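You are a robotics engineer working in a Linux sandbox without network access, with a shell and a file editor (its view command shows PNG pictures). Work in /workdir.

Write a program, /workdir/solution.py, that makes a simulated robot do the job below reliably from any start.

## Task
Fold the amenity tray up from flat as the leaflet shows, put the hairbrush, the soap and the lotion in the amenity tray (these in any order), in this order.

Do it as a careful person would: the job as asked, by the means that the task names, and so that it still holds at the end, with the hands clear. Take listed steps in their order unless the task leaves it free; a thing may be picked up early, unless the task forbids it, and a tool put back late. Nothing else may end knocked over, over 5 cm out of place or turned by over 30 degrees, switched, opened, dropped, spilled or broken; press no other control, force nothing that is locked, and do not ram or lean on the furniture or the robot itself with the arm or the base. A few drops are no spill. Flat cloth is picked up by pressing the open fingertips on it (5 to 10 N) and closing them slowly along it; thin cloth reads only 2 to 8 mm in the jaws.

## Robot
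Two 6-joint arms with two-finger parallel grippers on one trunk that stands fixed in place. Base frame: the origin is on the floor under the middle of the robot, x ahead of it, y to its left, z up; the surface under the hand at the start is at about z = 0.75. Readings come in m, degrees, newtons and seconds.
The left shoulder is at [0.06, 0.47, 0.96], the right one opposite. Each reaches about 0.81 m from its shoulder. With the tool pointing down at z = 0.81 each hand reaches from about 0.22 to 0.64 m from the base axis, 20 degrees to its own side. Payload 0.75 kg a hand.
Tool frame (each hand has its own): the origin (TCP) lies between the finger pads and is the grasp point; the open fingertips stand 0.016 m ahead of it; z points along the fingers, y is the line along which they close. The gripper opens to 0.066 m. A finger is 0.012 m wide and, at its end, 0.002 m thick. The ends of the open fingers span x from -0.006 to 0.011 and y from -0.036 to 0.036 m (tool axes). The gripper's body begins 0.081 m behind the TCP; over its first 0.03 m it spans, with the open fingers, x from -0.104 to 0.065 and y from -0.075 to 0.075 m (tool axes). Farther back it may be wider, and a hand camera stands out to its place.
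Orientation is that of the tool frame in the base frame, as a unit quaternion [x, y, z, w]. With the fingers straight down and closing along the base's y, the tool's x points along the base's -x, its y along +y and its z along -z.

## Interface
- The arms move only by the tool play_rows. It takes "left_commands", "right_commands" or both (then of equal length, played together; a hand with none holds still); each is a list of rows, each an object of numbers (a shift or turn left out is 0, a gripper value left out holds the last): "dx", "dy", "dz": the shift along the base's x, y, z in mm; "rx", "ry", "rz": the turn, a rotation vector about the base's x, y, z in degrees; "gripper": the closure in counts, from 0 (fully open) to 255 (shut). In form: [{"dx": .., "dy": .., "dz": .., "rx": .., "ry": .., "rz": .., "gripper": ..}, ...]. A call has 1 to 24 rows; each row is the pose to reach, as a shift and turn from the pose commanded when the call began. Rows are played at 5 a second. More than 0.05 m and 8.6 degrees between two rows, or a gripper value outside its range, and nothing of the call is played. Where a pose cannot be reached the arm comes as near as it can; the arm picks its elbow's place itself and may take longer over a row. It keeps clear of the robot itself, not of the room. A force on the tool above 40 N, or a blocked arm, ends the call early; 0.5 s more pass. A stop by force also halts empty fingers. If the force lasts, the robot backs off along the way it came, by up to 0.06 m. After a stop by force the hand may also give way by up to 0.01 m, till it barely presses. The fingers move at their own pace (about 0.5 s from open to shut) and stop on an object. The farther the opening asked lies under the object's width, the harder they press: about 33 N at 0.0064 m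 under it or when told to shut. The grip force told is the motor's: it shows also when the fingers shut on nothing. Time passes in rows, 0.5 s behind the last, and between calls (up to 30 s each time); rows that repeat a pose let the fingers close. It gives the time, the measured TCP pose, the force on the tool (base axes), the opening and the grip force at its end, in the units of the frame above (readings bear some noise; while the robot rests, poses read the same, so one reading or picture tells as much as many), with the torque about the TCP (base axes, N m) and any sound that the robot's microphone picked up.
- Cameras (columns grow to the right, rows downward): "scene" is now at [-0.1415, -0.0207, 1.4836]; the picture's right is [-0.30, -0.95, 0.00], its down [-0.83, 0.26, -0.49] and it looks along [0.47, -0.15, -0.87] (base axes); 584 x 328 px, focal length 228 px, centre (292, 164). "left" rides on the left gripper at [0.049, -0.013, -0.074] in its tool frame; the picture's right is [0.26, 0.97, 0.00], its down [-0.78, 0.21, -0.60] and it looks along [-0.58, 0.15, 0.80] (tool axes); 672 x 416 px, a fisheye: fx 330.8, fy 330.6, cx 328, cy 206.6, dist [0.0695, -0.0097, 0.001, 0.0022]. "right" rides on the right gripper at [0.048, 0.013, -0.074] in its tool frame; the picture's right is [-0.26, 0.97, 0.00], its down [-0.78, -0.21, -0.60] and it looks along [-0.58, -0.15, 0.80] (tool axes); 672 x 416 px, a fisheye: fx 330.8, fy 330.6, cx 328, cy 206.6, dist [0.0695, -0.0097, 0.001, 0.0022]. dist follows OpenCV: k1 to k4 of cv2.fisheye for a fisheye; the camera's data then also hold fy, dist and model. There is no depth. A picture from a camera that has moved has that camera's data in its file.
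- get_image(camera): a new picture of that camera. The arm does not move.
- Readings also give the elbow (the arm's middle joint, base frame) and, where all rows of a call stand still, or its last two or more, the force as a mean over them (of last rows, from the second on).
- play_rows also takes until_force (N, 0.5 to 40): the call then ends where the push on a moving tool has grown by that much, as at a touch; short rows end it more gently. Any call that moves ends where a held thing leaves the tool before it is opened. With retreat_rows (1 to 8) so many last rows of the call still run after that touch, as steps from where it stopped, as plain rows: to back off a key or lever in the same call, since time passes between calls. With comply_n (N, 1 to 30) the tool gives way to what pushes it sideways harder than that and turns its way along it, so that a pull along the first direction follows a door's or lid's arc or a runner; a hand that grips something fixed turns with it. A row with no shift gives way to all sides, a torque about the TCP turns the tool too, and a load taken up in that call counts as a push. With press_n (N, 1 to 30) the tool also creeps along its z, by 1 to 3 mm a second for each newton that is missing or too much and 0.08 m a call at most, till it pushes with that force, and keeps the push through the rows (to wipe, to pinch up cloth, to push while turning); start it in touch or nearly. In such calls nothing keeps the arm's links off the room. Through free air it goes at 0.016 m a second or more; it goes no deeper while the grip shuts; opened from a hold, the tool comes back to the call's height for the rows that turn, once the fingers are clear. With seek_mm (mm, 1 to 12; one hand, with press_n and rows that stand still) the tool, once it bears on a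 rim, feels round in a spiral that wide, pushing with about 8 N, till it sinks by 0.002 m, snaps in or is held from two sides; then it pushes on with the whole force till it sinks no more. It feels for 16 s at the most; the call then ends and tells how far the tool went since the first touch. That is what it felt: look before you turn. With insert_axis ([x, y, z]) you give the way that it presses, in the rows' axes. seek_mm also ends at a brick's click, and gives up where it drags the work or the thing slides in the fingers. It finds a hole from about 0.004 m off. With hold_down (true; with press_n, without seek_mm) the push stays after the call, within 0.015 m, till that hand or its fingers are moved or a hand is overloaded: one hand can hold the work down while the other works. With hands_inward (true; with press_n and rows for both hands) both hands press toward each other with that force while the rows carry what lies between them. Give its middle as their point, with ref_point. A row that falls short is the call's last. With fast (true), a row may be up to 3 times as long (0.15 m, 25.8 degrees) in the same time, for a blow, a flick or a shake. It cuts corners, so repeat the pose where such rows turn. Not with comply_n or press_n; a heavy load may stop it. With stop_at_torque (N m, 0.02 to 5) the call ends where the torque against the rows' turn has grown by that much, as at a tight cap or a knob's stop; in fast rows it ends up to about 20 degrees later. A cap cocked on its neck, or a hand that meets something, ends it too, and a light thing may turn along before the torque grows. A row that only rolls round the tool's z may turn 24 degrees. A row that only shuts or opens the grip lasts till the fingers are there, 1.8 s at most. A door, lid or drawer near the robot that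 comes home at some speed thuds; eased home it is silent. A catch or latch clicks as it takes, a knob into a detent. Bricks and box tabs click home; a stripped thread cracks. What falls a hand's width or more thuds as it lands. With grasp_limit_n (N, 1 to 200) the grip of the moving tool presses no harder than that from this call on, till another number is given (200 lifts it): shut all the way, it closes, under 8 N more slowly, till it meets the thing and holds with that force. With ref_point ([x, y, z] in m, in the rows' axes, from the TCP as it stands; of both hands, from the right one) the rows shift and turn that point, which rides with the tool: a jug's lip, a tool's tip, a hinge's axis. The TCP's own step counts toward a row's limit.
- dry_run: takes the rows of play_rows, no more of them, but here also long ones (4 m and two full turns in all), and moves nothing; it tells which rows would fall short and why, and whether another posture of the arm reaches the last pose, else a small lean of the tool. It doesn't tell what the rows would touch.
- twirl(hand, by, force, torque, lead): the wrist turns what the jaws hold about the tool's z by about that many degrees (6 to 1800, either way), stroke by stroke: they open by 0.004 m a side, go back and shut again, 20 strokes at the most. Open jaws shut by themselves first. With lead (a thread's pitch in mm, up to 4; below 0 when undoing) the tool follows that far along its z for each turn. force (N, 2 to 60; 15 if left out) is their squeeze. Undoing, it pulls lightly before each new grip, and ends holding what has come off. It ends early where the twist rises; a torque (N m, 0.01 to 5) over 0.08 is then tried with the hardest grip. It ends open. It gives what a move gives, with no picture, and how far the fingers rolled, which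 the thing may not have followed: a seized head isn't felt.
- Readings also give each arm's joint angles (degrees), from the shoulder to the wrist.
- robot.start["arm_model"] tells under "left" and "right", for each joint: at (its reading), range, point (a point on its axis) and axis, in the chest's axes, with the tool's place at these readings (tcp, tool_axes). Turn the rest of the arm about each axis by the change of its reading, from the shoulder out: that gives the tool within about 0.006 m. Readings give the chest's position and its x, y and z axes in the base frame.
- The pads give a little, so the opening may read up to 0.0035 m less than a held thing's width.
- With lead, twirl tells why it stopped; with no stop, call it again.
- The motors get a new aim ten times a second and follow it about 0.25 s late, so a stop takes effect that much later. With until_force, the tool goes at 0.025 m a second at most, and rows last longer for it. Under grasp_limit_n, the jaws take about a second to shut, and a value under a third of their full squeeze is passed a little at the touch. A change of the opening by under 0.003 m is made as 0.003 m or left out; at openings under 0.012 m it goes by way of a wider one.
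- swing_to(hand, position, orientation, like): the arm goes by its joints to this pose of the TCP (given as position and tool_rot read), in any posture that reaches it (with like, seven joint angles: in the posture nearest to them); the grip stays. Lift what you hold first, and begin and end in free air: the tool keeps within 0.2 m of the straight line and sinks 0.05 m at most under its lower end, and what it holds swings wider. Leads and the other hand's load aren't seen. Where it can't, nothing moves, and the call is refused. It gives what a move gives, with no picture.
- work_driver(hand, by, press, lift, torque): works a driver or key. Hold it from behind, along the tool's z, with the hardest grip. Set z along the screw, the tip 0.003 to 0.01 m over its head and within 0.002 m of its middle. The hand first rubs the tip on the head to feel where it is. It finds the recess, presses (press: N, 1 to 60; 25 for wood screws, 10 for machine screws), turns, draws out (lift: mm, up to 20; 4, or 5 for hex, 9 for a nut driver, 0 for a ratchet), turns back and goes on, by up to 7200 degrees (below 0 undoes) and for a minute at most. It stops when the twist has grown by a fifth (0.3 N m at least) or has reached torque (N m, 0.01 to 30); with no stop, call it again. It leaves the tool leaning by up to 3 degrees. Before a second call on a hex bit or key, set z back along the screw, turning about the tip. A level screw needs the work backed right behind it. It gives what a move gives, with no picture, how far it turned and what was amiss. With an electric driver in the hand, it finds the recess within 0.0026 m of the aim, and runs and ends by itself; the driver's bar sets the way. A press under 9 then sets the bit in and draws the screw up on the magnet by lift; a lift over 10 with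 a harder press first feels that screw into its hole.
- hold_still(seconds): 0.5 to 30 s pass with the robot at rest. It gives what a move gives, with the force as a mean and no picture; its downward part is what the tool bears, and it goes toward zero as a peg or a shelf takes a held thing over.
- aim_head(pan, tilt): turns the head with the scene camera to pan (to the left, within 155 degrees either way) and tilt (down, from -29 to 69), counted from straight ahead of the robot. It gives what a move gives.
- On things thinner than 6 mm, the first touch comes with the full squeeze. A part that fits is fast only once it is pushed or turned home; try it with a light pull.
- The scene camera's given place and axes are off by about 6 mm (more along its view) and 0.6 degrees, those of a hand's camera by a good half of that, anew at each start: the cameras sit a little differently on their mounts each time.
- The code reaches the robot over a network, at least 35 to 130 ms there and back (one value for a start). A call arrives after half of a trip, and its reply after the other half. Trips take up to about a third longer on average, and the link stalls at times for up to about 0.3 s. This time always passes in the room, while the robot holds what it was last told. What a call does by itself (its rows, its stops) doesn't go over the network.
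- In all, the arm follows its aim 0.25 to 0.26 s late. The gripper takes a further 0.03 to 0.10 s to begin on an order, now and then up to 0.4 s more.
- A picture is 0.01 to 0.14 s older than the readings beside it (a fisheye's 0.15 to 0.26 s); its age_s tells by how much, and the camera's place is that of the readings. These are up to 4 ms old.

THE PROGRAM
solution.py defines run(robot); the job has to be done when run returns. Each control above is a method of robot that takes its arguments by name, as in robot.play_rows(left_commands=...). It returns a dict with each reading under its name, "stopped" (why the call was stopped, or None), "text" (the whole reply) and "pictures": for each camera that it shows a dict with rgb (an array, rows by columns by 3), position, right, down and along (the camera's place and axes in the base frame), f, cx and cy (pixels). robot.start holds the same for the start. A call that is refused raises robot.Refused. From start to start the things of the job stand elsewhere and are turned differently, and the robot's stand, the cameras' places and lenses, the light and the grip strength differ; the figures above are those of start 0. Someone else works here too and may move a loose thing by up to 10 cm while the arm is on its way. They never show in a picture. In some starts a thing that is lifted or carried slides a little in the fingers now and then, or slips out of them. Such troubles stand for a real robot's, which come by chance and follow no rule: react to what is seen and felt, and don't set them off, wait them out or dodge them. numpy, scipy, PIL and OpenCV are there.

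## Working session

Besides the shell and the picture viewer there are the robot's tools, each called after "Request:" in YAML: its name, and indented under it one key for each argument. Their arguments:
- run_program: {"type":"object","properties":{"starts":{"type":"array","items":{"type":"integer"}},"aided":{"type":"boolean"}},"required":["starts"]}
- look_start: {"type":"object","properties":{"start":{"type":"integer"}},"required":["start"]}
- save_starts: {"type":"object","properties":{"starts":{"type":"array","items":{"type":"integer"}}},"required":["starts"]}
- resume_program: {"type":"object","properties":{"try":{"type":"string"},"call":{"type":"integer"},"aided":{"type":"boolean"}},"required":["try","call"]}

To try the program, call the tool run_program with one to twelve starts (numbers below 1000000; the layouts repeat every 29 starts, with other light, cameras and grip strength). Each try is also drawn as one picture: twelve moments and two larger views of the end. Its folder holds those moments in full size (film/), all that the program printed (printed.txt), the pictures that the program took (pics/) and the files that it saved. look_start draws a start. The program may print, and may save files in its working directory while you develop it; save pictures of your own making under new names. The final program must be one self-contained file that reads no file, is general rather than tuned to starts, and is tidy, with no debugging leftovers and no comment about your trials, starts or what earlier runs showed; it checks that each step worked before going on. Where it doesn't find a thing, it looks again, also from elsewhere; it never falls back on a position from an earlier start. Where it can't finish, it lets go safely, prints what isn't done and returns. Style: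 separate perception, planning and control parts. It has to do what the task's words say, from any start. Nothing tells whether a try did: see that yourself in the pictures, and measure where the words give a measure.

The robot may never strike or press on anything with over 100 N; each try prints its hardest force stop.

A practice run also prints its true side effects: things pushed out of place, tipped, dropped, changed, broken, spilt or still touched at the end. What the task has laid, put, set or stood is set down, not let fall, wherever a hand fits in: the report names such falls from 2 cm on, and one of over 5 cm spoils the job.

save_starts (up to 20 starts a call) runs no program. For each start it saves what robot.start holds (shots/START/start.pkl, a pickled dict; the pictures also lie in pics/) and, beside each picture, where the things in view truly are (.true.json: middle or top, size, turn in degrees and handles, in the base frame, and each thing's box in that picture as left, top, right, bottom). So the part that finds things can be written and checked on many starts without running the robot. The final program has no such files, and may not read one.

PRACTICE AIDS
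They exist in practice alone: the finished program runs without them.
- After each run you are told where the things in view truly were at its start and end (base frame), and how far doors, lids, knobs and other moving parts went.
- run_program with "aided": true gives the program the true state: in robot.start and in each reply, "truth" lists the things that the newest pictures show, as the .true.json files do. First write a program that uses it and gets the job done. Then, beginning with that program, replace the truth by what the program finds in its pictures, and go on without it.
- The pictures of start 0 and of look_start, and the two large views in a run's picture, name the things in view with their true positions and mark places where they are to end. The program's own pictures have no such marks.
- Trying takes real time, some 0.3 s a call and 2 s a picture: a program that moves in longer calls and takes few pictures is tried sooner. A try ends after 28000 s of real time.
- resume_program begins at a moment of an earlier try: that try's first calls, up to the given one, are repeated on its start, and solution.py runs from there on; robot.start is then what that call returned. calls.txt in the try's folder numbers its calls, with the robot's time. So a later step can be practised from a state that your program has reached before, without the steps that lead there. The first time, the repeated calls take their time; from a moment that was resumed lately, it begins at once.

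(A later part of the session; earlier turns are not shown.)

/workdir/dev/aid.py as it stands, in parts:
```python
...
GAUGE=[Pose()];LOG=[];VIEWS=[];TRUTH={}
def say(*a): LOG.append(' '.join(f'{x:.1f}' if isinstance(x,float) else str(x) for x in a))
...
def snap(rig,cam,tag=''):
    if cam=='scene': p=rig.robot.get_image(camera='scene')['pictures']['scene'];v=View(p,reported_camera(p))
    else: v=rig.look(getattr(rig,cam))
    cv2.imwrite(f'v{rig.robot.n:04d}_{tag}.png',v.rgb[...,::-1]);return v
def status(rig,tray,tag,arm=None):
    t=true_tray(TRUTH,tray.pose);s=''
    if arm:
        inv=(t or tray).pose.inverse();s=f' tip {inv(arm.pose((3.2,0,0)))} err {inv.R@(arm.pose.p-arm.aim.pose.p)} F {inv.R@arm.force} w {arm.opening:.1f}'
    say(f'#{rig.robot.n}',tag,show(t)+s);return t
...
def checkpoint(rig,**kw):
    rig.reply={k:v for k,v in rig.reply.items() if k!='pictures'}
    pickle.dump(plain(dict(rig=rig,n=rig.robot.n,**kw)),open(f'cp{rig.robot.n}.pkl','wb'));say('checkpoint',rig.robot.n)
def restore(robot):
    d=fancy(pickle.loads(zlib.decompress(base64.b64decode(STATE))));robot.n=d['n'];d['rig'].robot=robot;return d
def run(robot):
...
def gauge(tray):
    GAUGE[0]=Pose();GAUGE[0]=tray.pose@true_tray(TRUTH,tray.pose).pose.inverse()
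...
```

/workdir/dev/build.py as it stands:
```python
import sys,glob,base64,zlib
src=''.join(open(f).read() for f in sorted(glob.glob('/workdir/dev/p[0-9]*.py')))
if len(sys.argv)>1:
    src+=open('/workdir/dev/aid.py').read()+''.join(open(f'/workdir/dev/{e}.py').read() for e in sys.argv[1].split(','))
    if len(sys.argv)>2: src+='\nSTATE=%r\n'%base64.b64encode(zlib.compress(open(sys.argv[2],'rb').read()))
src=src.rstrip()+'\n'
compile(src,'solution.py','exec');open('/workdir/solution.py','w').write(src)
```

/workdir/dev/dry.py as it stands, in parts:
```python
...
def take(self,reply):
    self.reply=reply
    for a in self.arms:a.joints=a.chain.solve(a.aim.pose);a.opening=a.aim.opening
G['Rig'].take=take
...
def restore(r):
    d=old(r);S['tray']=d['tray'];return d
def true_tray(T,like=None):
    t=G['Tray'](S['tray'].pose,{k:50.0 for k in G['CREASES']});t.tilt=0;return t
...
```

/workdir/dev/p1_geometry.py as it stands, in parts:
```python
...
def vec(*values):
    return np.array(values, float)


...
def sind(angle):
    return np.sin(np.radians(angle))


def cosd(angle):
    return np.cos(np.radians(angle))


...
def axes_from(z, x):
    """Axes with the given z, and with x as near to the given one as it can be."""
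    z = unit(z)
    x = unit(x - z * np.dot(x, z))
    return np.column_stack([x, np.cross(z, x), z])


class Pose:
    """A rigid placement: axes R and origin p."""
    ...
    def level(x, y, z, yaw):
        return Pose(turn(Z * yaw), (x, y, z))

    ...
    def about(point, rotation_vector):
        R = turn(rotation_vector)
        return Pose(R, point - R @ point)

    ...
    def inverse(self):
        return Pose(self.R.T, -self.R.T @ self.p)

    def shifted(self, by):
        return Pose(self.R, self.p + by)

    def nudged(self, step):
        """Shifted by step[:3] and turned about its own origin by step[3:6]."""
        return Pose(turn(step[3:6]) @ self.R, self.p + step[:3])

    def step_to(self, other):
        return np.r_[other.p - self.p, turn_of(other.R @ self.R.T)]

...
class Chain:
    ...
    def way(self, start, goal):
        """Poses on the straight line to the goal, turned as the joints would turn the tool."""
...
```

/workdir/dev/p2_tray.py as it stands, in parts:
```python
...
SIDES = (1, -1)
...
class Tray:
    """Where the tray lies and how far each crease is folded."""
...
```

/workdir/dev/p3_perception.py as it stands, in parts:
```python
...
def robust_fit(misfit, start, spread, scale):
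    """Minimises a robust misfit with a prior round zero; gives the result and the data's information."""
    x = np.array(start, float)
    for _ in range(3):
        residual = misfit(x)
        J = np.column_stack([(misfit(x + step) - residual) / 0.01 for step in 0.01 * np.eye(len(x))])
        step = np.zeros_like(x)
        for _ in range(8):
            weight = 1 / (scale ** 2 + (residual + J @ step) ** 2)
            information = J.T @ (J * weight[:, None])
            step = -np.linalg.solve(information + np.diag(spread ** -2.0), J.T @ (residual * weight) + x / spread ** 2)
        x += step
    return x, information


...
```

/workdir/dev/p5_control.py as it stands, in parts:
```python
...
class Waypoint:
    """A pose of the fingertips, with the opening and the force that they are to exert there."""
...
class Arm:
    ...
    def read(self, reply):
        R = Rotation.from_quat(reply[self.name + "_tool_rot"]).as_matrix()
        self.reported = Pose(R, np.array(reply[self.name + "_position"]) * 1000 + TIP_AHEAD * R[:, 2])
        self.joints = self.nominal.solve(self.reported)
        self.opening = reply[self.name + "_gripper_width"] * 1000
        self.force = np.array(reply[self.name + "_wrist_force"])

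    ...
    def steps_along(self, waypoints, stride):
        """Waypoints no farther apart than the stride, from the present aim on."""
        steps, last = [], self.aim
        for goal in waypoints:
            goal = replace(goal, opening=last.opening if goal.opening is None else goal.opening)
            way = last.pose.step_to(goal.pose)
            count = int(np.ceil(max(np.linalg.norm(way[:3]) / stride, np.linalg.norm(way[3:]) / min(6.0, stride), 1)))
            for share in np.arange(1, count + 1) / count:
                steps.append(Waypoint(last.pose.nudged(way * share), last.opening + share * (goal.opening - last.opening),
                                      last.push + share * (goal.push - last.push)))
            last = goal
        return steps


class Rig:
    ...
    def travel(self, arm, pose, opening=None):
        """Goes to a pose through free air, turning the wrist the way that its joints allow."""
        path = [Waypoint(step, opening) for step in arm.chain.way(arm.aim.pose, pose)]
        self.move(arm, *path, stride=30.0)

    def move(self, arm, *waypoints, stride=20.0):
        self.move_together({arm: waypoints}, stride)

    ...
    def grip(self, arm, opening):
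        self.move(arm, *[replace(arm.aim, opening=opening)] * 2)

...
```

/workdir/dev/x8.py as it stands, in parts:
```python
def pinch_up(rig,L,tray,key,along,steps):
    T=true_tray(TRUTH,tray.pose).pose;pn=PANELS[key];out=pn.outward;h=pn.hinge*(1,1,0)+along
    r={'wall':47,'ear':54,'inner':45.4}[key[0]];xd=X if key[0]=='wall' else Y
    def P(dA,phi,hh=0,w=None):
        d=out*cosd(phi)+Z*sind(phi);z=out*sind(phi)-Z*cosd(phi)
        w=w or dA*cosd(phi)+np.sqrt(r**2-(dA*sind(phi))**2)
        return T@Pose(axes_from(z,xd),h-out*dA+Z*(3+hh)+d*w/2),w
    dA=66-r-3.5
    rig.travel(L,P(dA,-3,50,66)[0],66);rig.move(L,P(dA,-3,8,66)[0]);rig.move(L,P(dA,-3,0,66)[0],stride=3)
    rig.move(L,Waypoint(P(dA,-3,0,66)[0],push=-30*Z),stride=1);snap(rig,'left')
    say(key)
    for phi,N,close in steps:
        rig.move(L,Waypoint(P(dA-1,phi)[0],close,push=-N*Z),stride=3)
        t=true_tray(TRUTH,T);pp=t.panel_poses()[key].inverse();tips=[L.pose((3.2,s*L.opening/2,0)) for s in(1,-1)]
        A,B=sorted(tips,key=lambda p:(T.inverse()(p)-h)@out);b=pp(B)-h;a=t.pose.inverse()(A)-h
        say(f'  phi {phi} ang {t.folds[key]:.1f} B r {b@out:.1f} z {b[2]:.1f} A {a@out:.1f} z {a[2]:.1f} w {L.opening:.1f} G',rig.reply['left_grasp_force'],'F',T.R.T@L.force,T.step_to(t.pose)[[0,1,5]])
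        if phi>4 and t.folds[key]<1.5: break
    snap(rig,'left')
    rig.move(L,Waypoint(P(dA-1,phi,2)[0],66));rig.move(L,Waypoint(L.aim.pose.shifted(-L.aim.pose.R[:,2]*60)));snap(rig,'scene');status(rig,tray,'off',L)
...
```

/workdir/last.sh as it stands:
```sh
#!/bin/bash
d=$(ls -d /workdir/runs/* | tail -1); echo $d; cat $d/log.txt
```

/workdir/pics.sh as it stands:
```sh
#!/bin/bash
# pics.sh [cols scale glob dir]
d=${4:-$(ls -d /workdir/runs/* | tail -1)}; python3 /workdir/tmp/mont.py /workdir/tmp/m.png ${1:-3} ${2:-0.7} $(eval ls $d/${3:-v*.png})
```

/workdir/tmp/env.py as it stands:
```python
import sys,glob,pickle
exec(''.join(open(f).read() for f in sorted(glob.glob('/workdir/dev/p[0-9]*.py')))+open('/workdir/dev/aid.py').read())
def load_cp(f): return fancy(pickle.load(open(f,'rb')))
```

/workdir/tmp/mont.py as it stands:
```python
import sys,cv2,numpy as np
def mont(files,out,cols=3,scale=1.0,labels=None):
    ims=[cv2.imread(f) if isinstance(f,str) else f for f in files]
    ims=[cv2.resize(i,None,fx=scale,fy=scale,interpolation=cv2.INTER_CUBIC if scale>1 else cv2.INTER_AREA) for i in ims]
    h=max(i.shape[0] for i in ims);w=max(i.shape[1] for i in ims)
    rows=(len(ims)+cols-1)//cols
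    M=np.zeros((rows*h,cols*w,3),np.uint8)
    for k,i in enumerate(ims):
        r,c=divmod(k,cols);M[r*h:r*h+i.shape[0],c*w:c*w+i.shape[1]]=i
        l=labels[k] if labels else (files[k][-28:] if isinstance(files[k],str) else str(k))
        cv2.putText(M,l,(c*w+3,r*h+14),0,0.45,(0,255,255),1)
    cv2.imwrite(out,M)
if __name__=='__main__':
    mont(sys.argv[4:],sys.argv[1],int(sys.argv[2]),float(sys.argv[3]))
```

```bash
cd /workdir; ./last.sh; ./pics.sh 3 0.66
```

```text
/workdir/runs/019_start22
('wall', -1)
  phi -3 ang 0.2 B r 48.4 z 1.3 A -8.6 z 4.1 w 57.1 G 10.1 F [-2.6 -5.5 13.9] [-0.2  0.2  0.1]
  phi 0 ang 3.2 B r 48.6 z 1.2 A -6.4 z 3.9 w 54.9 G 5.4 F [-3.7 -6.4 20.4] [-2.1  0.7  0.2]
  phi 3 ang 6.5 B r 48.3 z 1.2 A -6.2 z 3.9 w 54.3 G 20.6 F [-4.1 -7.9 26. ] [-2.2  0.7  0.2]
  phi 6 ang 10.0 B r 48.5 z 1.1 A -6.2 z 4.0 w 54.3 G 20.6 F [-5.3 -9.  26.7] [-2.3  0.7  0.2]
  phi 8 ang 12.4 B r 48.5 z 1.1 A -6.0 z 4.1 w 54.0 G 19.8 F [-5.6 -9.2 26.5] [-2.2  0.7  0.2]
  phi 10 ang 14.7 B r 48.4 z 1.2 A -6.3 z 4.1 w 54.0 G 19.2 F [-7.3 -9.3 25.2] [-2.2  0.8  0.2]
  phi 12 ang 17.0 B r 48.6 z 1.1 A -6.1 z 4.2 w 53.8 G 18.7 F [-5.6 -8.9 26.9] [-2.3  0.8  0.2]
  phi 15 ang 20.5 B r 48.7 z 1.1 A -5.9 z 4.4 w 53.5 G 12.6 F [-5.3 -8.1 26.5] [-2.3  0.8  0.2]
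  phi 18 ang 23.5 B r 48.7 z 0.8 A -5.8 z 4.1 w 53.2 G 12.7 F [-6.  -9.1 24. ] [-2.4  0.8  0.3]
  phi 22 ang 28.1 B r 49.2 z 0.9 A -5.5 z 4.5 w 52.9 G 12.0 F [ -6.2 -10.6  24. ] [-2.4  0.7  0.3]
  phi 26 ang 32.8 B r 49.1 z 0.7 A -5.4 z 4.4 w 52.4 G 10.6 F [-6.8 -7.9 25.2] [-2.4  0.7  0.3]
  phi 30 ang 36.8 B r 49.6 z 0.6 A -5.0 z 4.7 w 52.1 G 9.6 F [-5.4 -7.9 26.9] [-2.4  0.7  0.2]
#61 off [327.6 137.6 85.8] W 0,13 +(e 0,0 o 0,0,0) -(e 0,0 o 0,-0,nan) tip [ 22.2 -51.2  70.9] err [ 0.5 -1.2 -0.8] F [-2.4 -2.8 -2.3] w 66.1
('ear', 1, -1)
  phi -3 ang 0.8 B r 55.1 z -2.7 A 1.4 z 3.9 w 53.8 G 8.3 F [ 7.9  5.2 28.2] [2.  2.2 0.6]
  phi 0 ang 3.4 B r 54.8 z -2.6 A 1.2 z 4.1 w 53.8 G 7.9 F [ 7.5  6.4 32.9] [2.  2.1 0.6]
  phi 3 ang 6.6 B r 54.6 z -2.7 A 1.3 z 4.1 w 53.5 G 7.1 F [ 7.4  6.6 34.6] [2.  2.1 0.6]
  phi 6 ang 9.4 B r 54.2 z -2.9 A 1.0 z 4.0 w 53.5 G 7.2 F [ 7.6  6.9 36.1] [2.  2.1 0.6]
  phi 8 ang 11.4 B r 54.2 z -3.1 A 1.0 z 3.9 w 53.5 G 7.4 F [ 8.8  7.6 37.5] [2.  2.1 0.6]
  phi 10 ang 13.3 B r 54.2 z -2.9 A 1.3 z 4.3 w 53.2 G 7.0 F [ 9.2  7.8 37.8] [2.  2.  0.6]
  #73 stops so far: 1, the hardest at 40 N | stopped in row 1 (left hand): the force on the tool passed its limit at 40 N (the readings are from after the stop); the commanded pose is now the measured one
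,-1),-Y*78,[(-3,32,50),(0,40,50),(3,46,50),(6,48,50),(8,48,50),(10,48,50),(12,48,50),(15,48,50),(18,48,50),(22,48,50),(26,48,50),(30,48,50)])
    ~~~~~~~~^^^^^^^^^^^^^^^^^^^^^^^^^^^^^^^^^^^^^^^^^^^^^^^^^^^^^^^^^^^^^^^^^^^^^^^^^^^^^^^^^^^^^^^^^^^^^^^^^^^^^^^^^^^^^^^^^^^^^^^^^^^^^^^^^^^^^^^^^^^^^^^^^^^^^^^^^^^^^^^^^
  File "solution.py", line 808, in pinch_up
    rig.move(L,Waypoint(P(dA-1,phi)[0],close,push=-N*Z),stride=3)
    ~~~~~~~~^^^^^^^^^^^^^^^^^^^^^^^^^^^^^^^^^^^^^^^^^^^^^^^^^^^^^
  File "solution.py", line 667, in move
    self.move_together({arm: waypoints}, stride)
    ~~~~~~~~~~~~~~~~~~^^^^^^^^^^^^^^^^^^^^^^^^^^
  File "solution.py", line 681, in move_together
    raise Setback(self.reply["stopped"])
<run_path>.Setback: stopped in row 1 (left hand): the force on the tool passed its limit at 40 N (the readings are from after the stop); the commanded pose is now the measured one
```

```bash
cd /workdir
cat > dev/prim.py <<'EOF'
def TT(tray): return true_tray(TRUTH,tray.pose)
class Jaw:
    """section across a crease; finger A is anchored, B works"""
    def __init__(s,arm,T,h,out,xd,lean=0):
        s.arm,s.T,s.h,s.out,s.xd,s.lean=arm,T,h,out,xd,lean;s.N=0
    def pose(s,dA,phi,w,hh=0):
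        d=s.out*cosd(phi)+Z*sind(phi);z=s.out*sind(phi)-Z*cosd(phi)
        R=axes_from(z*cosd(s.lean)-s.xd*sind(s.lean),s.xd)
        return s.T@Pose(R,s.h-s.out*dA+Z*(3+hh)+d*w/2-R[:,0]*(3.2 if s.lean==0 else 8.1 if s.lean<0 else -1.7))
    def tips(s):
        a=s.arm;t=[s.T.inverse()(a.pose((3.2,k*a.opening/2,0)))-s.h for k in SIDES]
        return sorted([vec(p@s.out,p[2]) for p in t],key=lambda p:p[0])
def press_to(rig,J,wp,target=27):
    J.N=float(np.clip(J.N+np.clip(target-J.arm.force[2],-8,8),0,55))
def lever(rig,J,tray,key,r,th0,phi1,dA,fresh=True):
    L=J.arm;phi0=-3
    W=lambda dA,phi,w,cmd:Waypoint(J.pose(dA,phi,w),cmd,-J.N*Z)
    def rep(tag):
        t=TT(tray);A,B=J.tips();say(f'  {tag} ang',*[t.folds[k] for k in key],'A',A,'B',B,f'w {L.opening:.1f} G',rig.reply['left_grasp_force'],f'N {J.N:.0f} F',J.T.R.T@L.force,J.T.step_to(t.pose)[[0,1,5]])
    if fresh:
        rig.travel(L,J.pose(dA,phi0,66,75),66);rig.move(L,J.pose(dA,phi0,66,8));rig.move(L,J.pose(dA,phi0,66),stride=3);snap(rig,'left')
    J.N=27;rig.move(L,W(dA,phi0,66,66),stride=1)
    reach=r*cosd(th0)-0.1*r*sind(th0);w=reach+dA
    rig.move(L,W(dA,phi0,w,w-4));press_to(rig,J,0);rig.move(L,W(dA-2,phi0,w-2,w-11));rep('shut')
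    dA=L.opening-reach;e=r*sind(th0-phi0)-dA*sind(phi0)
    def width(phi):
        rel=np.degrees(np.arcsin(np.clip((e+dA*sind(phi))/r,-1,1)));return r*cosd(rel)+dA*cosd(phi)-0.1*e
    last=phi0
    for phi in [0,4]+list(np.linspace(4,phi1,int(phi1/11)+1)[1:]):
        press_to(rig,J,0);rig.move(L,*[W(dA,p,width(p),width(phi)-9) for p in np.linspace(last,phi,max(2,int((phi-last)/2.5)+1))[1:]]);last=phi;rep(f'phi {phi:.0f}')
    J.N=12;w=width(phi1);rig.move(L,*[W(dA,phi1,x,x) for x in np.linspace(w,66,4)[1:]])
    rig.move(L,W(dA,phi0,66,66));rep('back');return dA
def stand(rig,J,tray,key,dA,over):
    L=J.arm;W=lambda dA,phi,w,cmd,hh=0:Waypoint(J.pose(dA,phi,w,hh),cmd,-J.N*Z)
    def rep(tag):
        t=TT(tray);A,B=J.tips();say(f'  {tag} ang',t.folds[key],'A',A,'B',B,f'w {L.opening:.1f} G',rig.reply['left_grasp_force'],f'N {J.N:.0f} F',J.T.R.T@L.force,'M',J.T.R.T@np.array(rig.reply['left_moment'])*100,J.T.step_to(t.pose)[[0,1,5]],t.tilt)
    J.N=25;rig.move(L,W(dA,0,66,66),stride=2)
    for ws in((56,48,42),(38,34,30),(26,22,18),(14,10)):
        rig.move(L,*[W(dA,0,w,w-3) for w in ws]);rep(f'close {ws[-1]}')
    J.N=0;rig.move(L,W(5,0,10,10,2),W(5,0,10,10,8));rig.move(L,*[W(1.5,0,3,0,8)]*3);rep('pinch')
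    P=J.pose(1.5,0,3,8);ax=J.T.R@np.cross(J.out,Z);c=J.T(J.h+Z*1.5)
    for a in (10,20,over,20,10,0):
        rig.move(L,Waypoint(Pose.about(c,ax*a)@P,0,-3*Z),stride=4);rep(f'over {a}')
    rig.grip(L,30);rep('open');rig.move(L,Waypoint(P.shifted(Z*70)));snap(rig,'left');status(rig,tray,'off')
EOF
cat > dev/x9.py <<'EOF'
def experiment(robot):
    d=restore(robot);rig,tray=d['rig'],d['tray'];gauge(tray)
    L=rig.left
    J=Jaw(L,TT(tray).pose,X*150,X,Y);say('end')
    dA=lever(rig,J,tray,[('outer',1),('top',1),('inner',1)],50,0,56,12.5);rig.move(L,J.pose(dA,-3,66,5),J.pose(dA,-3,66,75));snap(rig,'left');status(rig,tray,'lifted');checkpoint(rig,tray=tray)
    for side in(-1,1):
        key=('wall',side);say(key);J=Jaw(L,TT(tray).pose,Y*side*59+X*20,Y*side,X)
        dA=lever(rig,J,tray,[key],47.5,0,38,15)
        dA=lever(rig,J,tray,[key],47.5,TT(tray).folds[key],38,dA,False)
        stand(rig,J,tray,key,dA,30);checkpoint(rig,tray=tray)
EOF
sed -i 's/a.opening=a.aim.opening/a.opening=max(a.aim.opening,55)/; s/k:50.0/k:20.0/' dev/dry.py
python3 - <<'EOF'
s=open('/workdir/dev/p5_control.py').read()
s=s.replace("""            count = int(np.ceil(max(np.linalg.norm(way[:3]) / stride, np.linalg.norm(way[3:]) / min(6.0, stride), 1)))
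""","""            length = np.linalg.norm(way[:3]) + 0.5 * np.linalg.norm(goal.push - last.push)
            count = int(np.ceil(max(length / max(stride, 1.0), np.linalg.norm(way[3:]) / min(6.0, stride), 1)))
""")
open('/workdir/dev/p5_control.py','w').write(s)
EOF
sed -i 's/rig.move(L,W(dA,phi0,66,66),stride=1)/rig.move(L,W(dA,phi0,66,66),stride=4)/' dev/prim.py
python3 dev/build.py prim,x9 runs/017_start22/cp40.pkl; python3 dev/dry.py
```

```text
dry ok
```

```bash
cd /workdir; ls runs | tail -3; tail -c 600 solution.py | head -c 100; echo; grep -c "def lever" solution.py
```

```text
017_start22
018_start22
019_start22
Vv+0b+NYTNe5+GUard0+eNCPvaEGZM28ihzQyZs/XRVQ5jk4fetORbOJw7OANmmTq4qNkVuGTzP3DoZsOBNVcjEj+iurV+BSyfiE
1
```

Request:
resume_program:
  try: "017_start22"
  call: 40
  aided: true

```text
start 22: the program ran to its end; ended at 133 s after 33 calls; force stops 0; side effects: amenity is still touched; picture: runs/020_start22/film.png
truly, at the start (base frame, m): amenity tray middle [0.337, 0.013, 0.751], turned 85.0 degrees; hairbrush middle [0.303, -0.313, 0.768], turned -116.0 degrees; amenity tray inside top [0.333, 0.013, 0.753], turned 85.0 degrees; soap middle [0.395, -0.314, 0.769], turned -116.0 degrees; lotion middle [0.355, -0.394, 0.795], turned -116.0 degrees; amenity tray front wall middle [0.42, 0.006, 0.751], turned to -0.0 degrees (shut 90.0, open 0.0); amenity tray back wall middle [0.255, 0.02, 0.751], turned to -0.0 degrees (shut 90.0, open 0.0); amenity tray right outer wall middle [0.347, 0.135, 0.751], turned to 0.0 degrees (shut 90.0, open 0.0); amenity tray left outer wall middle [0.328, -0.109, 0.751], turned to 0.0 degrees (shut 90.0, open 0.0); amenity tray right front ear middle [0.429, 0.127, 0.751], turned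 to 0.0 degrees (shut 90.0, open 0.0); amenity tray right wall top middle [0.349, 0.162, 0.751], turned to -0.0 degrees (shut 90.0, open 0.0); amenity tray left front ear middle [0.409, -0.114, 0.751], turned to -0.0 degrees (shut 90.0, open 0.0); amenity tray right back ear middle [0.266, 0.14, 0.751], turned to -0.0 degrees (shut 90.0, open 0.0); amenity tray left wall top middle [0.325, -0.136, 0.751], turned to -0.0 degrees (shut 90.0, open 0.0); amenity tray left back ear middle [0.246, -0.101, 0.751], turned to 0.0 degrees (shut 90.0, open 0.0); toiletries board middle [0.346, -0.334, 0.754], turned -116.0 degrees
truly, at the end (base frame, m): amenity tray middle [0.333, 0.138, 0.752], turned 86.0 degrees; hairbrush middle [0.303, -0.313, 0.768], turned -116.0 degrees; amenity tray inside top [0.329, 0.139, 0.753], turned 86.0 degrees; soap middle [0.395, -0.314, 0.769], turned -116.0 degrees; lotion middle [0.355, -0.394, 0.795], turned -116.0 degrees; amenity tray front wall middle [0.416, 0.133, 0.755], turned to 8.1 degrees (shut 90.0, open 0.0); amenity tray right front ear middle [0.423, 0.253, 0.755], turned to 0.0 degrees (shut 90.0, open 0.0); amenity tray right outer wall middle [0.342, 0.261, 0.752], turned to 0.2 degrees (shut 90.0, open 0.0); amenity tray left front ear middle [0.407, 0.013, 0.755], turned to 0.3 degrees (shut 90.0, open 0.0); amenity tray back wall middle [0.25, 0.144, 0.752], turned to 0.0 degrees (shut 90.0, open 0.0); amenity tray left outer wall middle [0.325, 0.016, 0.752], turned to 0.9 degrees (shut 90.0, open 0.0); amenity tray right inner wall middle [0.345, 0.312, 0.763], turned to 28.1 degrees (shut 90.0, open 0.0); left desk drawer middle [0.416, 0.235, 0.628], slid to 0.0 (shut 0.0, open 0.36); amenity tray right back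 ear middle [0.26, 0.264, 0.752], turned to 0.2 degrees (shut 90.0, open 0.0); amenity tray left wall top middle [0.323, -0.011, 0.752], turned to 0.0 degrees (shut 90.0, open 0.0); amenity tray left back ear middle [0.244, 0.024, 0.752], turned to 0.1 degrees (shut 90.0, open 0.0)
truly, parts that move: amenity tray front wall turns from 90 (shut) to 0 (open) degrees: -0 at the start, -0 to 20.1 on the way, 8.1 at the end; amenity tray back wall turns from 90 (shut) to 0 (open) degrees: -0 at the start, -0 to -0 on the way, 0 at the end; amenity tray right outer wall turns from 90 (shut) to 0 (open) degrees: 0 at the start, -0.2 to 0.2 on the way, 0.2 at the end; amenity tray left outer wall turns from 90 (shut) to 0 (open) degrees: 0 at the start, 0 to 0.9 on the way, 0.9 at the end; amenity tray right front ear turns from 90 (shut) to 0 (open) degrees: 0 at the start, 0 to 0 on the way, 0 at the end; amenity tray right wall top turns from 90 (shut) to 0 (open) degrees: -0 at the start, -0 to 6.4 on the way, 0.2 at the end; amenity tray left front ear turns from 90 (shut) to 0 (open) degrees: -0 at the start, -0 to 0.3 on the way, 0.3 at the end; amenity tray right back ear turns from 90 (shut) to 0 (open) degrees: -0 at the start, -0 to 0.2 on the way, 0.2 at the end
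```

```bash
cd /workdir; ./last.sh; ./pics.sh 3 0.66
```

```text
/workdir/runs/020_start22
end
  shut ang -0.0 0.1 -0.0 A [-1.4  4.2] B [52.5  1.5] w 54.0 G 5.5 N 27 F [ 3.7 -0.6 21.2] [1.1 2.8 0.3]
  phi 0 ang -0.1 0.5 2.6 A [2.  3.8] B [51.8  3.7] w 49.8 G 10.5 N 33 F [ 4.9  4.7 28.9] [1.1 2.6 0.3]
  phi 4 ang -0.1 1.2 6.1 A [2.1 4. ] B [51.6  7.2] w 49.6 G 10.1 N 31 F [ 3.9  4.4 26.7] [1.1 2.6 0.3]
  phi 14 ang -0.2 5.2 13.4 A [2.1 4.3] B [49.9 16.5] w 49.3 G 9.7 N 31 F [ 6.   5.1 28.8] [1.1 2.6 0.3]
  phi 25 ang -0.2 6.4 23.2 A [1.7 4.7] B [46.  24.8] w 48.7 G 7.9 N 30 F [ 5.9  6.2 28.7] [1.1 2.6 0.3]
  phi 35 ang -0.2 4.8 36.2 A [1.3 4.9] B [40.7 32.2] w 47.9 G 6.8 N 28 F [ 7.6  8.  29.4] [1.1 2.5 0.3]
  phi 46 ang -0.1 0.4 52.3 A [1.2 5. ] B [33.8 38.1] w 46.5 G 11.7 N 26 F [ 7.5  7.1 28.1] [1.1 2.5 0.3]
  phi 56 ang -0.1 0.3 63.2 A [0.9 5. ] B [26.7 42.6] w 45.6 G 11.0 N 24 F [ 6.6  6.2 28.6] [1.1 2.5 0.3]
  back ang -0.0 0.2 28.2 A [-1.6  4.6] B [64.4  1.6] w 66.1 G 0.9 N 12 F [ 0.5 -2.6  8.6] [2.  0.1 0.3]
#59 lifted [339.1 135.8 85.6] W 0,0 +(e 0,0 o -0,0,28) -(e nan,nan o nan,nan,-0)
checkpoint 59
('wall', -1)
  shut ang -0.0 A [-7.7  4.1] B [46.8  1.3] w 54.6 G 6.7 N 35 F [ 2.1  0.9 25.4] [-1.3  0.2  0.2]
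  phi 0 ang 3.1 A [-7.3  3.8] B [46.5  3.7] w 53.8 G 19.7 N 37 F [-2.3 -3.1 18.7] [-1.3  0.2  0.2]
  phi 4 ang 7.5 A [-7.2  3.8] B [46.5  7.1] w 53.8 G 19.2 N 45 F [-3.3 -4.5 27. ] [-1.4  0.2  0.2]
  phi 15 ang 20.1 A [-6.9  4.2] B [44.3 17.5] w 52.9 G 17.4 N 45 F [-2.8 -5.4 27.4] [-1.4  0.2  0.2]
  phi 27 ang 8.1 A [-3.9  4.5] B [33.6 22.8] w 41.7 G 0.0 N 44 F [-1.5 -1.1 28.5] [-4.   0.2  0.8]
  phi 38 ang 8.1 A [-3.6  5.1] B [27.7 28.7] w 39.2 G 0.1 N 43 F [ 3.8  1.5 33.7] [-4.   0.1  0.8]
  dA=lever(rig,J,tray,[key],47.5,0,38,15)
  File "solution.py", line 827, in lever
    J.N=12;w=width(phi1);rig.move(L,*[W(dA,phi1,x,x) for x in np.linspace(w,66,4)[1:]])
                         ~~~~~~~~^^^^^^^^^^^^^^^^^^^^^^^^^^^^^^^^^^^^^^^^^^^^^^^^^^^^^^
  File "solution.py", line 668, in move
    self.move_together({arm: waypoints}, stride)
    ~~~~~~~~~~~~~~~~~~^^^^^^^^^^^^^^^^^^^^^^^^^^
  File "solution.py", line 680, in move_together
    self.take(self.robot.play_rows(**rows))
              ~~~~~~~~~~~~~~~~~~~~^^^^^^^^
  File "solution.py", line 732, in f
    s.n+=1;r=getattr(s.r,k)(**kw);s.note(r)
             ~~~~~~~~~~~~~~^^^^^^
           ~~~~~~~~~~~~^^
Refused: row 1 steps farther than a row can; nothing moved
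```

```bash
cd /workdir; sed -i 's/+ 0.5 \* np.linalg.norm(goal.push - last.push)/+ 1.3 * np.linalg.norm(goal.push - last.push)/' dev/p5_control.py
python3 - <<'EOF'
s=open('/workdir/dev/prim.py').read()
s=s.replace("rig.move(L,W(dA,phi0,66,66),stride=4)","rig.move(L,W(dA,phi0,66,66),stride=10)")
s=s.replace("    last=phi0\n","    last=phi0;cmd=L.opening-7\n").replace("width(p),width(phi)-9)","width(p),cmd if th0<5 else width(phi)-7)")
s=s.replace("rig.move(L,W(dA,0,66,66),stride=2)","rig.move(L,W(dA,0,66,66),stride=6)")
s=s.replace("for a in (10,20,over,20,10,0):","for a in over:")
open('/workdir/dev/prim.py','w').write(s)
EOF
cat > dev/x9.py <<'EOF'
def experiment(robot):
    d=restore(robot);rig,tray=d['rig'],d['tray'];gauge(tray) if 0 else GAUGE.__setitem__(0,d.get('g') or GAUGE[0])
    L=rig.left;GAUGE[0]=G0()
    for side in(-1,):
        key=('wall',side);say(key);J=Jaw(L,TT(tray).pose,Y*side*59+X*20,Y*side,X)
        dA=lever(rig,J,tray,[key],47.5,0,40,15)
        for k in range(2):
            if TT(tray).folds[key]<38: dA=lever(rig,J,tray,[key],47.5,TT(tray).folds[key],40,dA,False)
        checkpoint(rig,tray=tray,J=J,dA=dA)
        stand(rig,J,tray,key,dA,(-30,-15,0,15,30,45,30,15,0,-15,-30));checkpoint(rig,tray=tray)
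def G0(): return Pose.level(0,0,0,0).nudged(vec(0,0,0,0,0,0))
EOF
cat > tmp/t.py <<'EOF'
exec(open('/workdir/tmp/env.py').read())
print(open('runs/017_start22/log.txt').read()[:200])
print(load_cp('runs/017_start22/cp40.pkl')['tray'].pose.p, load_cp('runs/020_start22/cp59.pkl')['tray'].pose.p)
EOF
python3 tmp/t.py
```

```text
checkpoint 40
#44 hold [337.4 136.7 85.4] W 0,0 +(e 0,0 o 0,0,0) -(e 0,0 o 0,-0,nan) tip [ 2.9 26.5  8.1] err [0.4 1.5 1.6] F [-8.7  2.3 20.6] w 0.0
Traceback (most recent call last):
  File "solution
[337.3 135.7 750. ] [337.3 135.7 750. ]
```

```bash
cd /workdir; python3 - <<'EOF'
s=open('/workdir/dev/aid.py').read()
s=s.replace("dict(rig=rig,n=rig.robot.n,**kw)","dict(rig=rig,n=rig.robot.n,G=GAUGE[0],**kw)").replace("d['rig'].robot=robot;return d","d['rig'].robot=robot;GAUGE[0]=d.get('G',GAUGE[0]);return d")
open('/workdir/dev/aid.py','w').write(s)
s=open('/workdir/dev/x9.py').read()
s=s.replace("gauge(tray) if 0 else GAUGE.__setitem__(0,d.get('g') or GAUGE[0])","tray=Tray(Pose.level(339.1,135.8,750,85.6));gauge(tray)").replace(";GAUGE[0]=G0()","")
s=s[:s.index("def G0")]
open('/workdir/dev/x9.py','w').write(s)
EOF
python3 dev/build.py prim,x9 runs/020_start22/cp59.pkl; python3 dev/dry.py
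```

```text
dry ok
```

Request:
resume_program:
  try: "020_start22"
  call: 59
  aided: true

```text
start 22: the program ran to its end; ended at 133 s after 14 calls; force stops 1, the hardest at 45 N; side effects: none; picture: runs/021_start22/film.png
truly, at the start (base frame, m): amenity tray middle [0.337, 0.013, 0.751], turned 85.0 degrees; hairbrush middle [0.303, -0.313, 0.768], turned -116.0 degrees; amenity tray inside top [0.333, 0.013, 0.753], turned 85.0 degrees; soap middle [0.395, -0.314, 0.769], turned -116.0 degrees; lotion middle [0.355, -0.394, 0.795], turned -116.0 degrees; amenity tray front wall middle [0.42, 0.006, 0.751], turned to -0.0 degrees (shut 90.0, open 0.0); amenity tray back wall middle [0.255, 0.02, 0.751], turned to -0.0 degrees (shut 90.0, open 0.0); amenity tray right outer wall middle [0.347, 0.135, 0.751], turned to 0.0 degrees (shut 90.0, open 0.0); amenity tray left outer wall middle [0.328, -0.109, 0.751], turned to 0.0 degrees (shut 90.0, open 0.0); amenity tray right front ear middle [0.429, 0.127, 0.751], turned to 0.0 degrees (shut 90.0, open 0.0); amenity tray right wall top middle [0.349, 0.162, 0.751], turned to -0.0 degrees (shut 90.0, open 0.0); amenity tray left front ear middle [0.409, -0.114, 0.751], turned to -0.0 degrees (shut 90.0, open 0.0); amenity tray right back ear middle [0.266, 0.14, 0.751], turned to -0.0 degrees (shut 90.0, open 0.0); amenity tray left wall top middle [0.325, -0.136, 0.751], turned to -0.0 degrees (shut 90.0, open 0.0); amenity tray left back ear middle [0.246, -0.101, 0.751], turned to 0.0 degrees (shut 90.0, open 0.0); toiletries board middle [0.346, -0.334, 0.754], turned -116.0 degrees
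truly, at the end (base frame, m): amenity tray middle [0.336, 0.139, 0.751], turned 86.0 degrees; hairbrush middle [0.303, -0.313, 0.768], turned -116.0 degrees; amenity tray inside top [0.332, 0.139, 0.753], turned 86.0 degrees; soap middle [0.395, -0.314, 0.769], turned -116.0 degrees; lotion middle [0.355, -0.394, 0.795], turned -116.0 degrees; amenity tray front wall middle [0.417, 0.132, 0.76], turned to 19.5 degrees (shut 90.0, open 0.0); amenity tray right front ear middle [0.426, 0.253, 0.759], turned to 0.0 degrees (shut 90.0, open 0.0); amenity tray right outer wall middle [0.345, 0.261, 0.752], turned to 0.0 degrees (shut 90.0, open 0.0); amenity tray left front ear middle [0.407, 0.012, 0.759], turned to 0.0 degrees (shut 90.0, open 0.0); amenity tray back wall middle [0.253, 0.145, 0.752], turned to 0.0 degrees (shut 90.0, open 0.0); amenity tray left outer wall middle [0.326, 0.017, 0.752], turned to 0.1 degrees (shut 90.0, open 0.0); amenity tray right inner wall middle [0.349, 0.312, 0.763], turned to 28.2 degrees (shut 90.0, open 0.0); left desk drawer middle [0.416, 0.235, 0.628], slid to 0.0 (shut 0.0, open 0.36); amenity tray right back ear middle [0.264, 0.265, 0.752], turned to 0.0 degrees (shut 90.0, open 0.0); amenity tray left wall top middle [0.324, -0.011, 0.752], turned to -0.0 degrees (shut 90.0, open 0.0); amenity tray left back ear middle [0.245, 0.025, 0.752], turned to 0.0 degrees (shut 90.0, open 0.0)
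truly, parts that move: amenity tray front wall turns from 90 (shut) to 0 (open) degrees: -0 at the start, -0 to 47.1 on the way, 19.5 at the end; amenity tray back wall turns from 90 (shut) to 0 (open) degrees: -0 at the start, -0 to -0 on the way, 0 at the end; amenity tray right outer wall turns from 90 (shut) to 0 (open) degrees: 0 at the start, -0.2 to 0 on the way, 0 at the end; amenity tray left outer wall turns from 90 (shut) to 0 (open) degrees: 0 at the start, 0 to 0.1 on the way, 0.1 at the end; amenity tray right front ear turns from 90 (shut) to 0 (open) degrees: 0 at the start, 0 to 0 on the way, 0 at the end; amenity tray right wall top turns from 90 (shut) to 0 (open) degrees: -0 at the start, -0 to 6.4 on the way, 0.2 at the end; amenity tray left front ear turns from 90 (shut) to 0 (open) degrees: -0 at the start, -0 to -0 on the way, 0 at the end; amenity tray right back ear turns from 90 (shut) to 0 (open) degrees: -0 at the start, -0 to -0 on the way, 0 at the end
```

```bash
cd /workdir; ./last.sh; ./pics.sh 3 0.66
```

```text
/workdir/runs/021_start22
('wall', -1)
  shut ang 0.4 A [-7.7  3.8] B [47.4  1. ] w 55.2 G 7.9 N 35 F [ 2.6  0.9 26.3] [-1.1  0.4  0.1]
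  phi 0 ang 3.8 A [-6.7  4. ] B [47.3  4.1] w 54.0 G 12.8 N 36 F [-2.2 -5.6 19. ] [-1.1  0.4  0.1]
  phi 4 ang 7.9 A [-6.8  4.1] B [46.9  7.4] w 53.8 G 12.3 N 44 F [-2.6 -5.5 24.5] [-1.   0.4  0.1]
  phi 16 ang 21.6 A [-6.7  4.2] B [44.5 18.6] w 53.2 G 10.2 N 46 F [-4.1 -6.5 27.2] [-1.1  0.4  0.1]
  phi 28 ang 35.1 A [-6.1  4.5] B [40.  28.9] w 52.1 G 7.9 N 46 F [-1.5 -1.8 31.8] [-1.   0.4  0.1]
  phi 40 ang 47.1 A [-4.5  5.3] B [33.8 37.1] w 49.8 G 6.4 N 41 F [ 1.7  0.  36. ] [-1.1  0.4  0.1]
  #73 stops so far: 1, the hardest at 45 N | stopped in row 1 (left hand): the force on the tool passed its limit at 45 N (the readings are from after the stop); the commanded pose is now the measured one
Traceback (most recent call last):
  File "solution.py", line 767, in run
    try: experiment(Spy(robot))
         ~~~~~~~~~~^^^^^^^^^^^^
  File "solution.py", line 846, in experiment
    dA=lever(rig,J,tray,[key],47.5,0,40,15)
  File "solution.py", line 827, in lever
    J.N=12;w=width(phi1);rig.move(L,*[W(dA,phi1,x,x) for x in np.linspace(w,66,4)[1:]])
                         ~~~~~~~~^^^^^^^^^^^^^^^^^^^^^^^^^^^^^^^^^^^^^^^^^^^^^^^^^^^^^^
  File "solution.py", line 668, in move
    self.move_together({arm: waypoints}, stride)
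    ~~~~~~~~~~~~~~~~~~^^^^^^^^^^^^^^^^^^^^^^^^^^
  File "solution.py", line 682, in move_together
    raise Setback(self.reply["stopped"])
<run_path>.Setback: stopped in row 1 (left hand): the force on the tool passed its limit at 45 N (the readings are from after the stop); the commanded pose is now the measured one
```

```bash
cd /workdir; python3 - <<'EOF'
s=open('/workdir/dev/prim.py').read()
s=s.replace("    J.N=12;w=width(phi1);","    J.N=8;rig.move(L,W(dA,phi1,width(phi1),None));w=width(phi1);").replace("target=27","target=23").replace("0,55))","0,40))")
open('/workdir/dev/prim.py','w').write(s)
s=open('/workdir/dev/x9.py').read()
s=s.replace("(-30,-15,0,15,30,45,30,15,0,-15,-30)","(15,30,45,60,45,30,15,0,-15,-25)")
open('/workdir/dev/x9.py','w').write(s)
EOF
python3 dev/build.py prim,x9 runs/020_start22/cp59.pkl; python3 dev/dry.py
```

```text
dry ok
```

Request:
resume_program:
  try: "020_start22"
  call: 59
  aided: true

```text
start 22: the program ran to its end; ended at 146 s after 23 calls; force stops 1, the hardest at 40 N; side effects: amenity is still touched; picture: runs/022_start22/film.png
truly, at the start (base frame, m): amenity tray middle [0.337, 0.013, 0.751], turned 85.0 degrees; hairbrush middle [0.303, -0.313, 0.768], turned -116.0 degrees; amenity tray inside top [0.333, 0.013, 0.753], turned 85.0 degrees; soap middle [0.395, -0.314, 0.769], turned -116.0 degrees; lotion middle [0.355, -0.394, 0.795], turned -116.0 degrees; amenity tray front wall middle [0.42, 0.006, 0.751], turned to -0.0 degrees (shut 90.0, open 0.0); amenity tray back wall middle [0.255, 0.02, 0.751], turned to -0.0 degrees (shut 90.0, open 0.0); amenity tray right outer wall middle [0.347, 0.135, 0.751], turned to 0.0 degrees (shut 90.0, open 0.0); amenity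 tray left outer wall middle [0.328, -0.109, 0.751], turned to 0.0 degrees (shut 90.0, open 0.0); amenity tray right front ear middle [0.429, 0.127, 0.751], turned to 0.0 degrees (shut 90.0, open 0.0); amenity tray right wall top middle [0.349, 0.162, 0.751], turned to -0.0 degrees (shut 90.0, open 0.0); amenity tray left front ear middle [0.409, -0.114, 0.751], turned to -0.0 degrees (shut 90.0, open 0.0); amenity tray right back ear middle [0.266, 0.14, 0.751], turned to -0.0 degrees (shut 90.0, open 0.0); amenity tray left wall top middle [0.325, -0.136, 0.751], turned to -0.0 degrees (shut 90.0, open 0.0); amenity tray left back ear middle [0.246, -0.101, 0.751], turned to 0.0 degrees (shut 90.0, open 0.0); toiletries board middle [0.346, -0.334, 0.754], turned -116.0 degrees
truly, at the end (base frame, m): amenity tray middle [0.332, 0.139, 0.752], turned 86.0 degrees; hairbrush middle [0.303, -0.313, 0.768], turned -116.0 degrees; amenity tray inside top [0.328, 0.14, 0.753], turned 86.0 degrees; soap middle [0.395, -0.314, 0.769], turned -116.0 degrees; lotion middle [0.355, -0.394, 0.795], turned -116.0 degrees; amenity tray front wall middle [0.412, 0.134, 0.764], turned to 29.3 degrees (shut 90.0, open 0.0); amenity tray right front ear middle [0.419, 0.254, 0.763], turned to 0.0 degrees (shut 90.0, open 0.0); amenity tray right outer wall middle [0.341, 0.261, 0.752], turned to 1.0 degrees (shut 90.0, open 0.0); amenity tray left front ear middle [0.403, 0.014, 0.764], turned to 0.2 degrees (shut 90.0, open 0.0); amenity tray right wall top middle [0.343, 0.289, 0.753], turned to 0.1 degrees (shut 90.0, open 0.0); amenity tray left outer wall middle [0.324, 0.017, 0.752], turned to 0.6 degrees (shut 90.0, open 0.0); amenity tray back wall middle [0.249, 0.145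, 0.752], turned to 0.2 degrees (shut 90.0, open 0.0); left desk drawer middle [0.416, 0.235, 0.628], slid to 0.0 (shut 0.0, open 0.36); amenity tray right inner wall middle [0.344, 0.313, 0.764], turned to 28.1 degrees (shut 90.0, open 0.0); amenity tray left wall top middle [0.322, -0.01, 0.753], turned to -0.0 degrees (shut 90.0, open 0.0); amenity tray right back ear middle [0.259, 0.265, 0.752], turned to 0.2 degrees (shut 90.0, open 0.0)
truly, parts that move: amenity tray front wall turns from 90 (shut) to 0 (open) degrees: -0 at the start, -0 to 29.5 on the way, 29.3 at the end; amenity tray back wall turns from 90 (shut) to 0 (open) degrees: -0 at the start, -0 to 0.2 on the way, 0.2 at the end; amenity tray right outer wall turns from 90 (shut) to 0 (open) degrees: 0 at the start, 0 to 1.1 on the way, 1 at the end; amenity tray left outer wall turns from 90 (shut) to 0 (open) degrees: 0 at the start, 0 to 0.9 on the way, 0.6 at the end; amenity tray right front ear turns from 90 (shut) to 0 (open) degrees: 0 at the start, 0 to 0 on the way, 0 at the end; amenity tray right wall top turns from 90 (shut) to 0 (open) degrees: -0 at the start, -0 to 0.2 on the way, 0.1 at the end; amenity tray left front ear turns from 90 (shut) to 0 (open) degrees: -0 at the start, -0 to 0.2 on the way, 0.2 at the end; amenity tray right back ear turns from 90 (shut) to 0 (open) degrees: -0 at the start, -0 to 0.2 on the way, 0.2 at the end
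```

```bash
cd /workdir; ./last.sh; ./pics.sh 3 0.66
```

```text
/workdir/runs/022_start22
('wall', -1)
  shut ang 0.1 A [-7.9  3.9] B [47.7  1.1] w 55.7 G 8.5 N 35 F [ 2.3 -0.6 26.1] [-0.6  0.4  0.2]
  phi 0 ang 3.7 A [-5.5  3.8] B [46.6  3.9] w 52.1 G 6.4 N 32 F [-2.5 -4.3 16.1] [-1.5  0.2  0.4]
  phi 4 ang 7.4 A [-5.5  4. ] B [46.2  7.1] w 51.8 G 5.9 N 39 F [-4.3 -5.7 19.2] [-1.5  0.2  0.4]
  phi 16 ang 20.5 A [-5.5  4.3] B [43.8 18.1] w 51.2 G 4.9 N 40 F [-4.  -8.3 20.9] [-1.5  0.1  0.4]
  phi 28 ang 7.8 A [-4.8  4.5] B [36.1 26. ] w 46.2 G 0.1 N 40 F [-2.2 -3.5 24.4] [-1.6  0.3  0.3]
  phi 40 ang 7.8 A [-4.2  5.1] B [30.6 33.3] w 44.8 G 0.1 N 39 F [ 2.1  0.1 30. ] [-1.6  0.2  0.3]
  back ang 7.8 A [-8.6  4.1] B [56.5  0.8] w 65.2 G 0.0 N 8 F [ 4.1  6.  10.2] [-4.7  0.7  0.4]
  shut ang 7.8 A [-1.   3.7] B [44.8  1.3] w 45.9 G 4.6 N 35 F [ 1.9  1.1 26.4] [-3.1  0.6  0.7]
  phi 0 ang 8.6 A [-1.   3.7] B [44.4  3.6] w 45.4 G 14.0 N 32 F [-2.2 -3.3 16.5] [-3.1  0.6  0.7]
  phi 4 ang 12.3 A [-1.   3.8] B [44.3  6.5] w 45.4 G 14.0 N 38 F [-2.7 -3.8 22.4] [-3.1  0.6  0.6]
  phi 16 ang 24.3 A [-1.2  3.9] B [42.5 16.2] w 45.4 G 20.5 N 39 F [-1.8 -3.7 24.1] [-3.1  0.6  0.7]
  #82 stops so far: 1, the hardest at 40 N | stopped in row 4 (left hand): the force on the tool passed its limit at 40 N (the readings are from after the stop); the commanded pose is now the measured one
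y).folds[key],40,dA,False)
                                  ~~~~~^^^^^^^^^^^^^^^^^^^^^^^^^^^^^^^^^^^^^^^^^^^^^^^^^^^^^^^
  File "solution.py", line 826, in lever
    press_to(rig,J,0);rig.move(L,*[W(dA,p,width(p),cmd if th0<5 else width(phi)-7) for p in np.linspace(last,phi,max(2,int((phi-last)/2.5)+1))[1:]]);last=phi;rep(f'phi {phi:.0f}')
                      ~~~~~~~~^^^^^^^^^^^^^^^^^^^^^^^^^^^^^^^^^^^^^^^^^^^^^^^^^^^^^^^^^^^^^^^^^^^^^^^^^^^^^^^^^^^^^^^^^^^^^^^^^^^^^^^^^^^^^^^^^^^^^^
  File "solution.py", line 668, in move
    self.move_together({arm: waypoints}, stride)
    ~~~~~~~~~~~~~~~~~~^^^^^^^^^^^^^^^^^^^^^^^^^^
  File "solution.py", line 682, in move_together
    raise Setback(self.reply["stopped"])
<run_path>.Setback: stopped in row 4 (left hand): the force on the tool passed its limit at 40 N (the readings are from after the stop); the commanded pose is now the measured one
```

```bash
cd /workdir
python3 - <<'EOF'
s=open('/workdir/dev/prim.py').read()
s=s.replace("press_to(rig,J,0);rig.move(L,*[W(dA,p,width(p),cmd if th0<5 else width(phi)-7)","J.N=(42 if phi<20 else 33) if th0<5 else 28;rig.move(L,*[W(dA,p,width(p),cmd if th0<5 else width(phi)-6)")
s=s.replace("press_to(rig,J,0);rig.move(L,W(dA-2,phi0,w-2,w-11))","J.N=36 if th0<5 else 28;rig.move(L,W(dA-2,phi0,w-2,w-9))").replace("cmd=L.opening-7","cmd=L.opening-6.5")
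s=s.replace("    rig.move(L,W(dA,phi0,66,66));rep('back');return dA","    J.N=0;dA=15;rig.move(L,Waypoint(L.aim.pose.shifted(Z*3)),Waypoint(J.pose(dA,phi0,66,3)),W(dA,phi0,66,66));rep('back');return dA")
s=s.replace("J.N=25;rig.move(L,W(dA,0,66,66),stride=6)","dA=10;J.N=25;rig.move(L,W(dA,0,66,66),stride=6)")
open('/workdir/dev/prim.py','w').write(s)
s=open('/workdir/dev/x9.py').read()
s=s.replace("range(2)","range(3)").replace("TT(tray).folds[key]<38: dA","TT(tray).folds[key]<38: J.T=TT(tray).pose;checkpoint(rig,tray=tray);dA")
open('/workdir/dev/x9.py','w').write(s)
EOF
python3 dev/build.py prim,x9 runs/020_start22/cp59.pkl; python3 dev/dry.py
```

```text
dry ok
```

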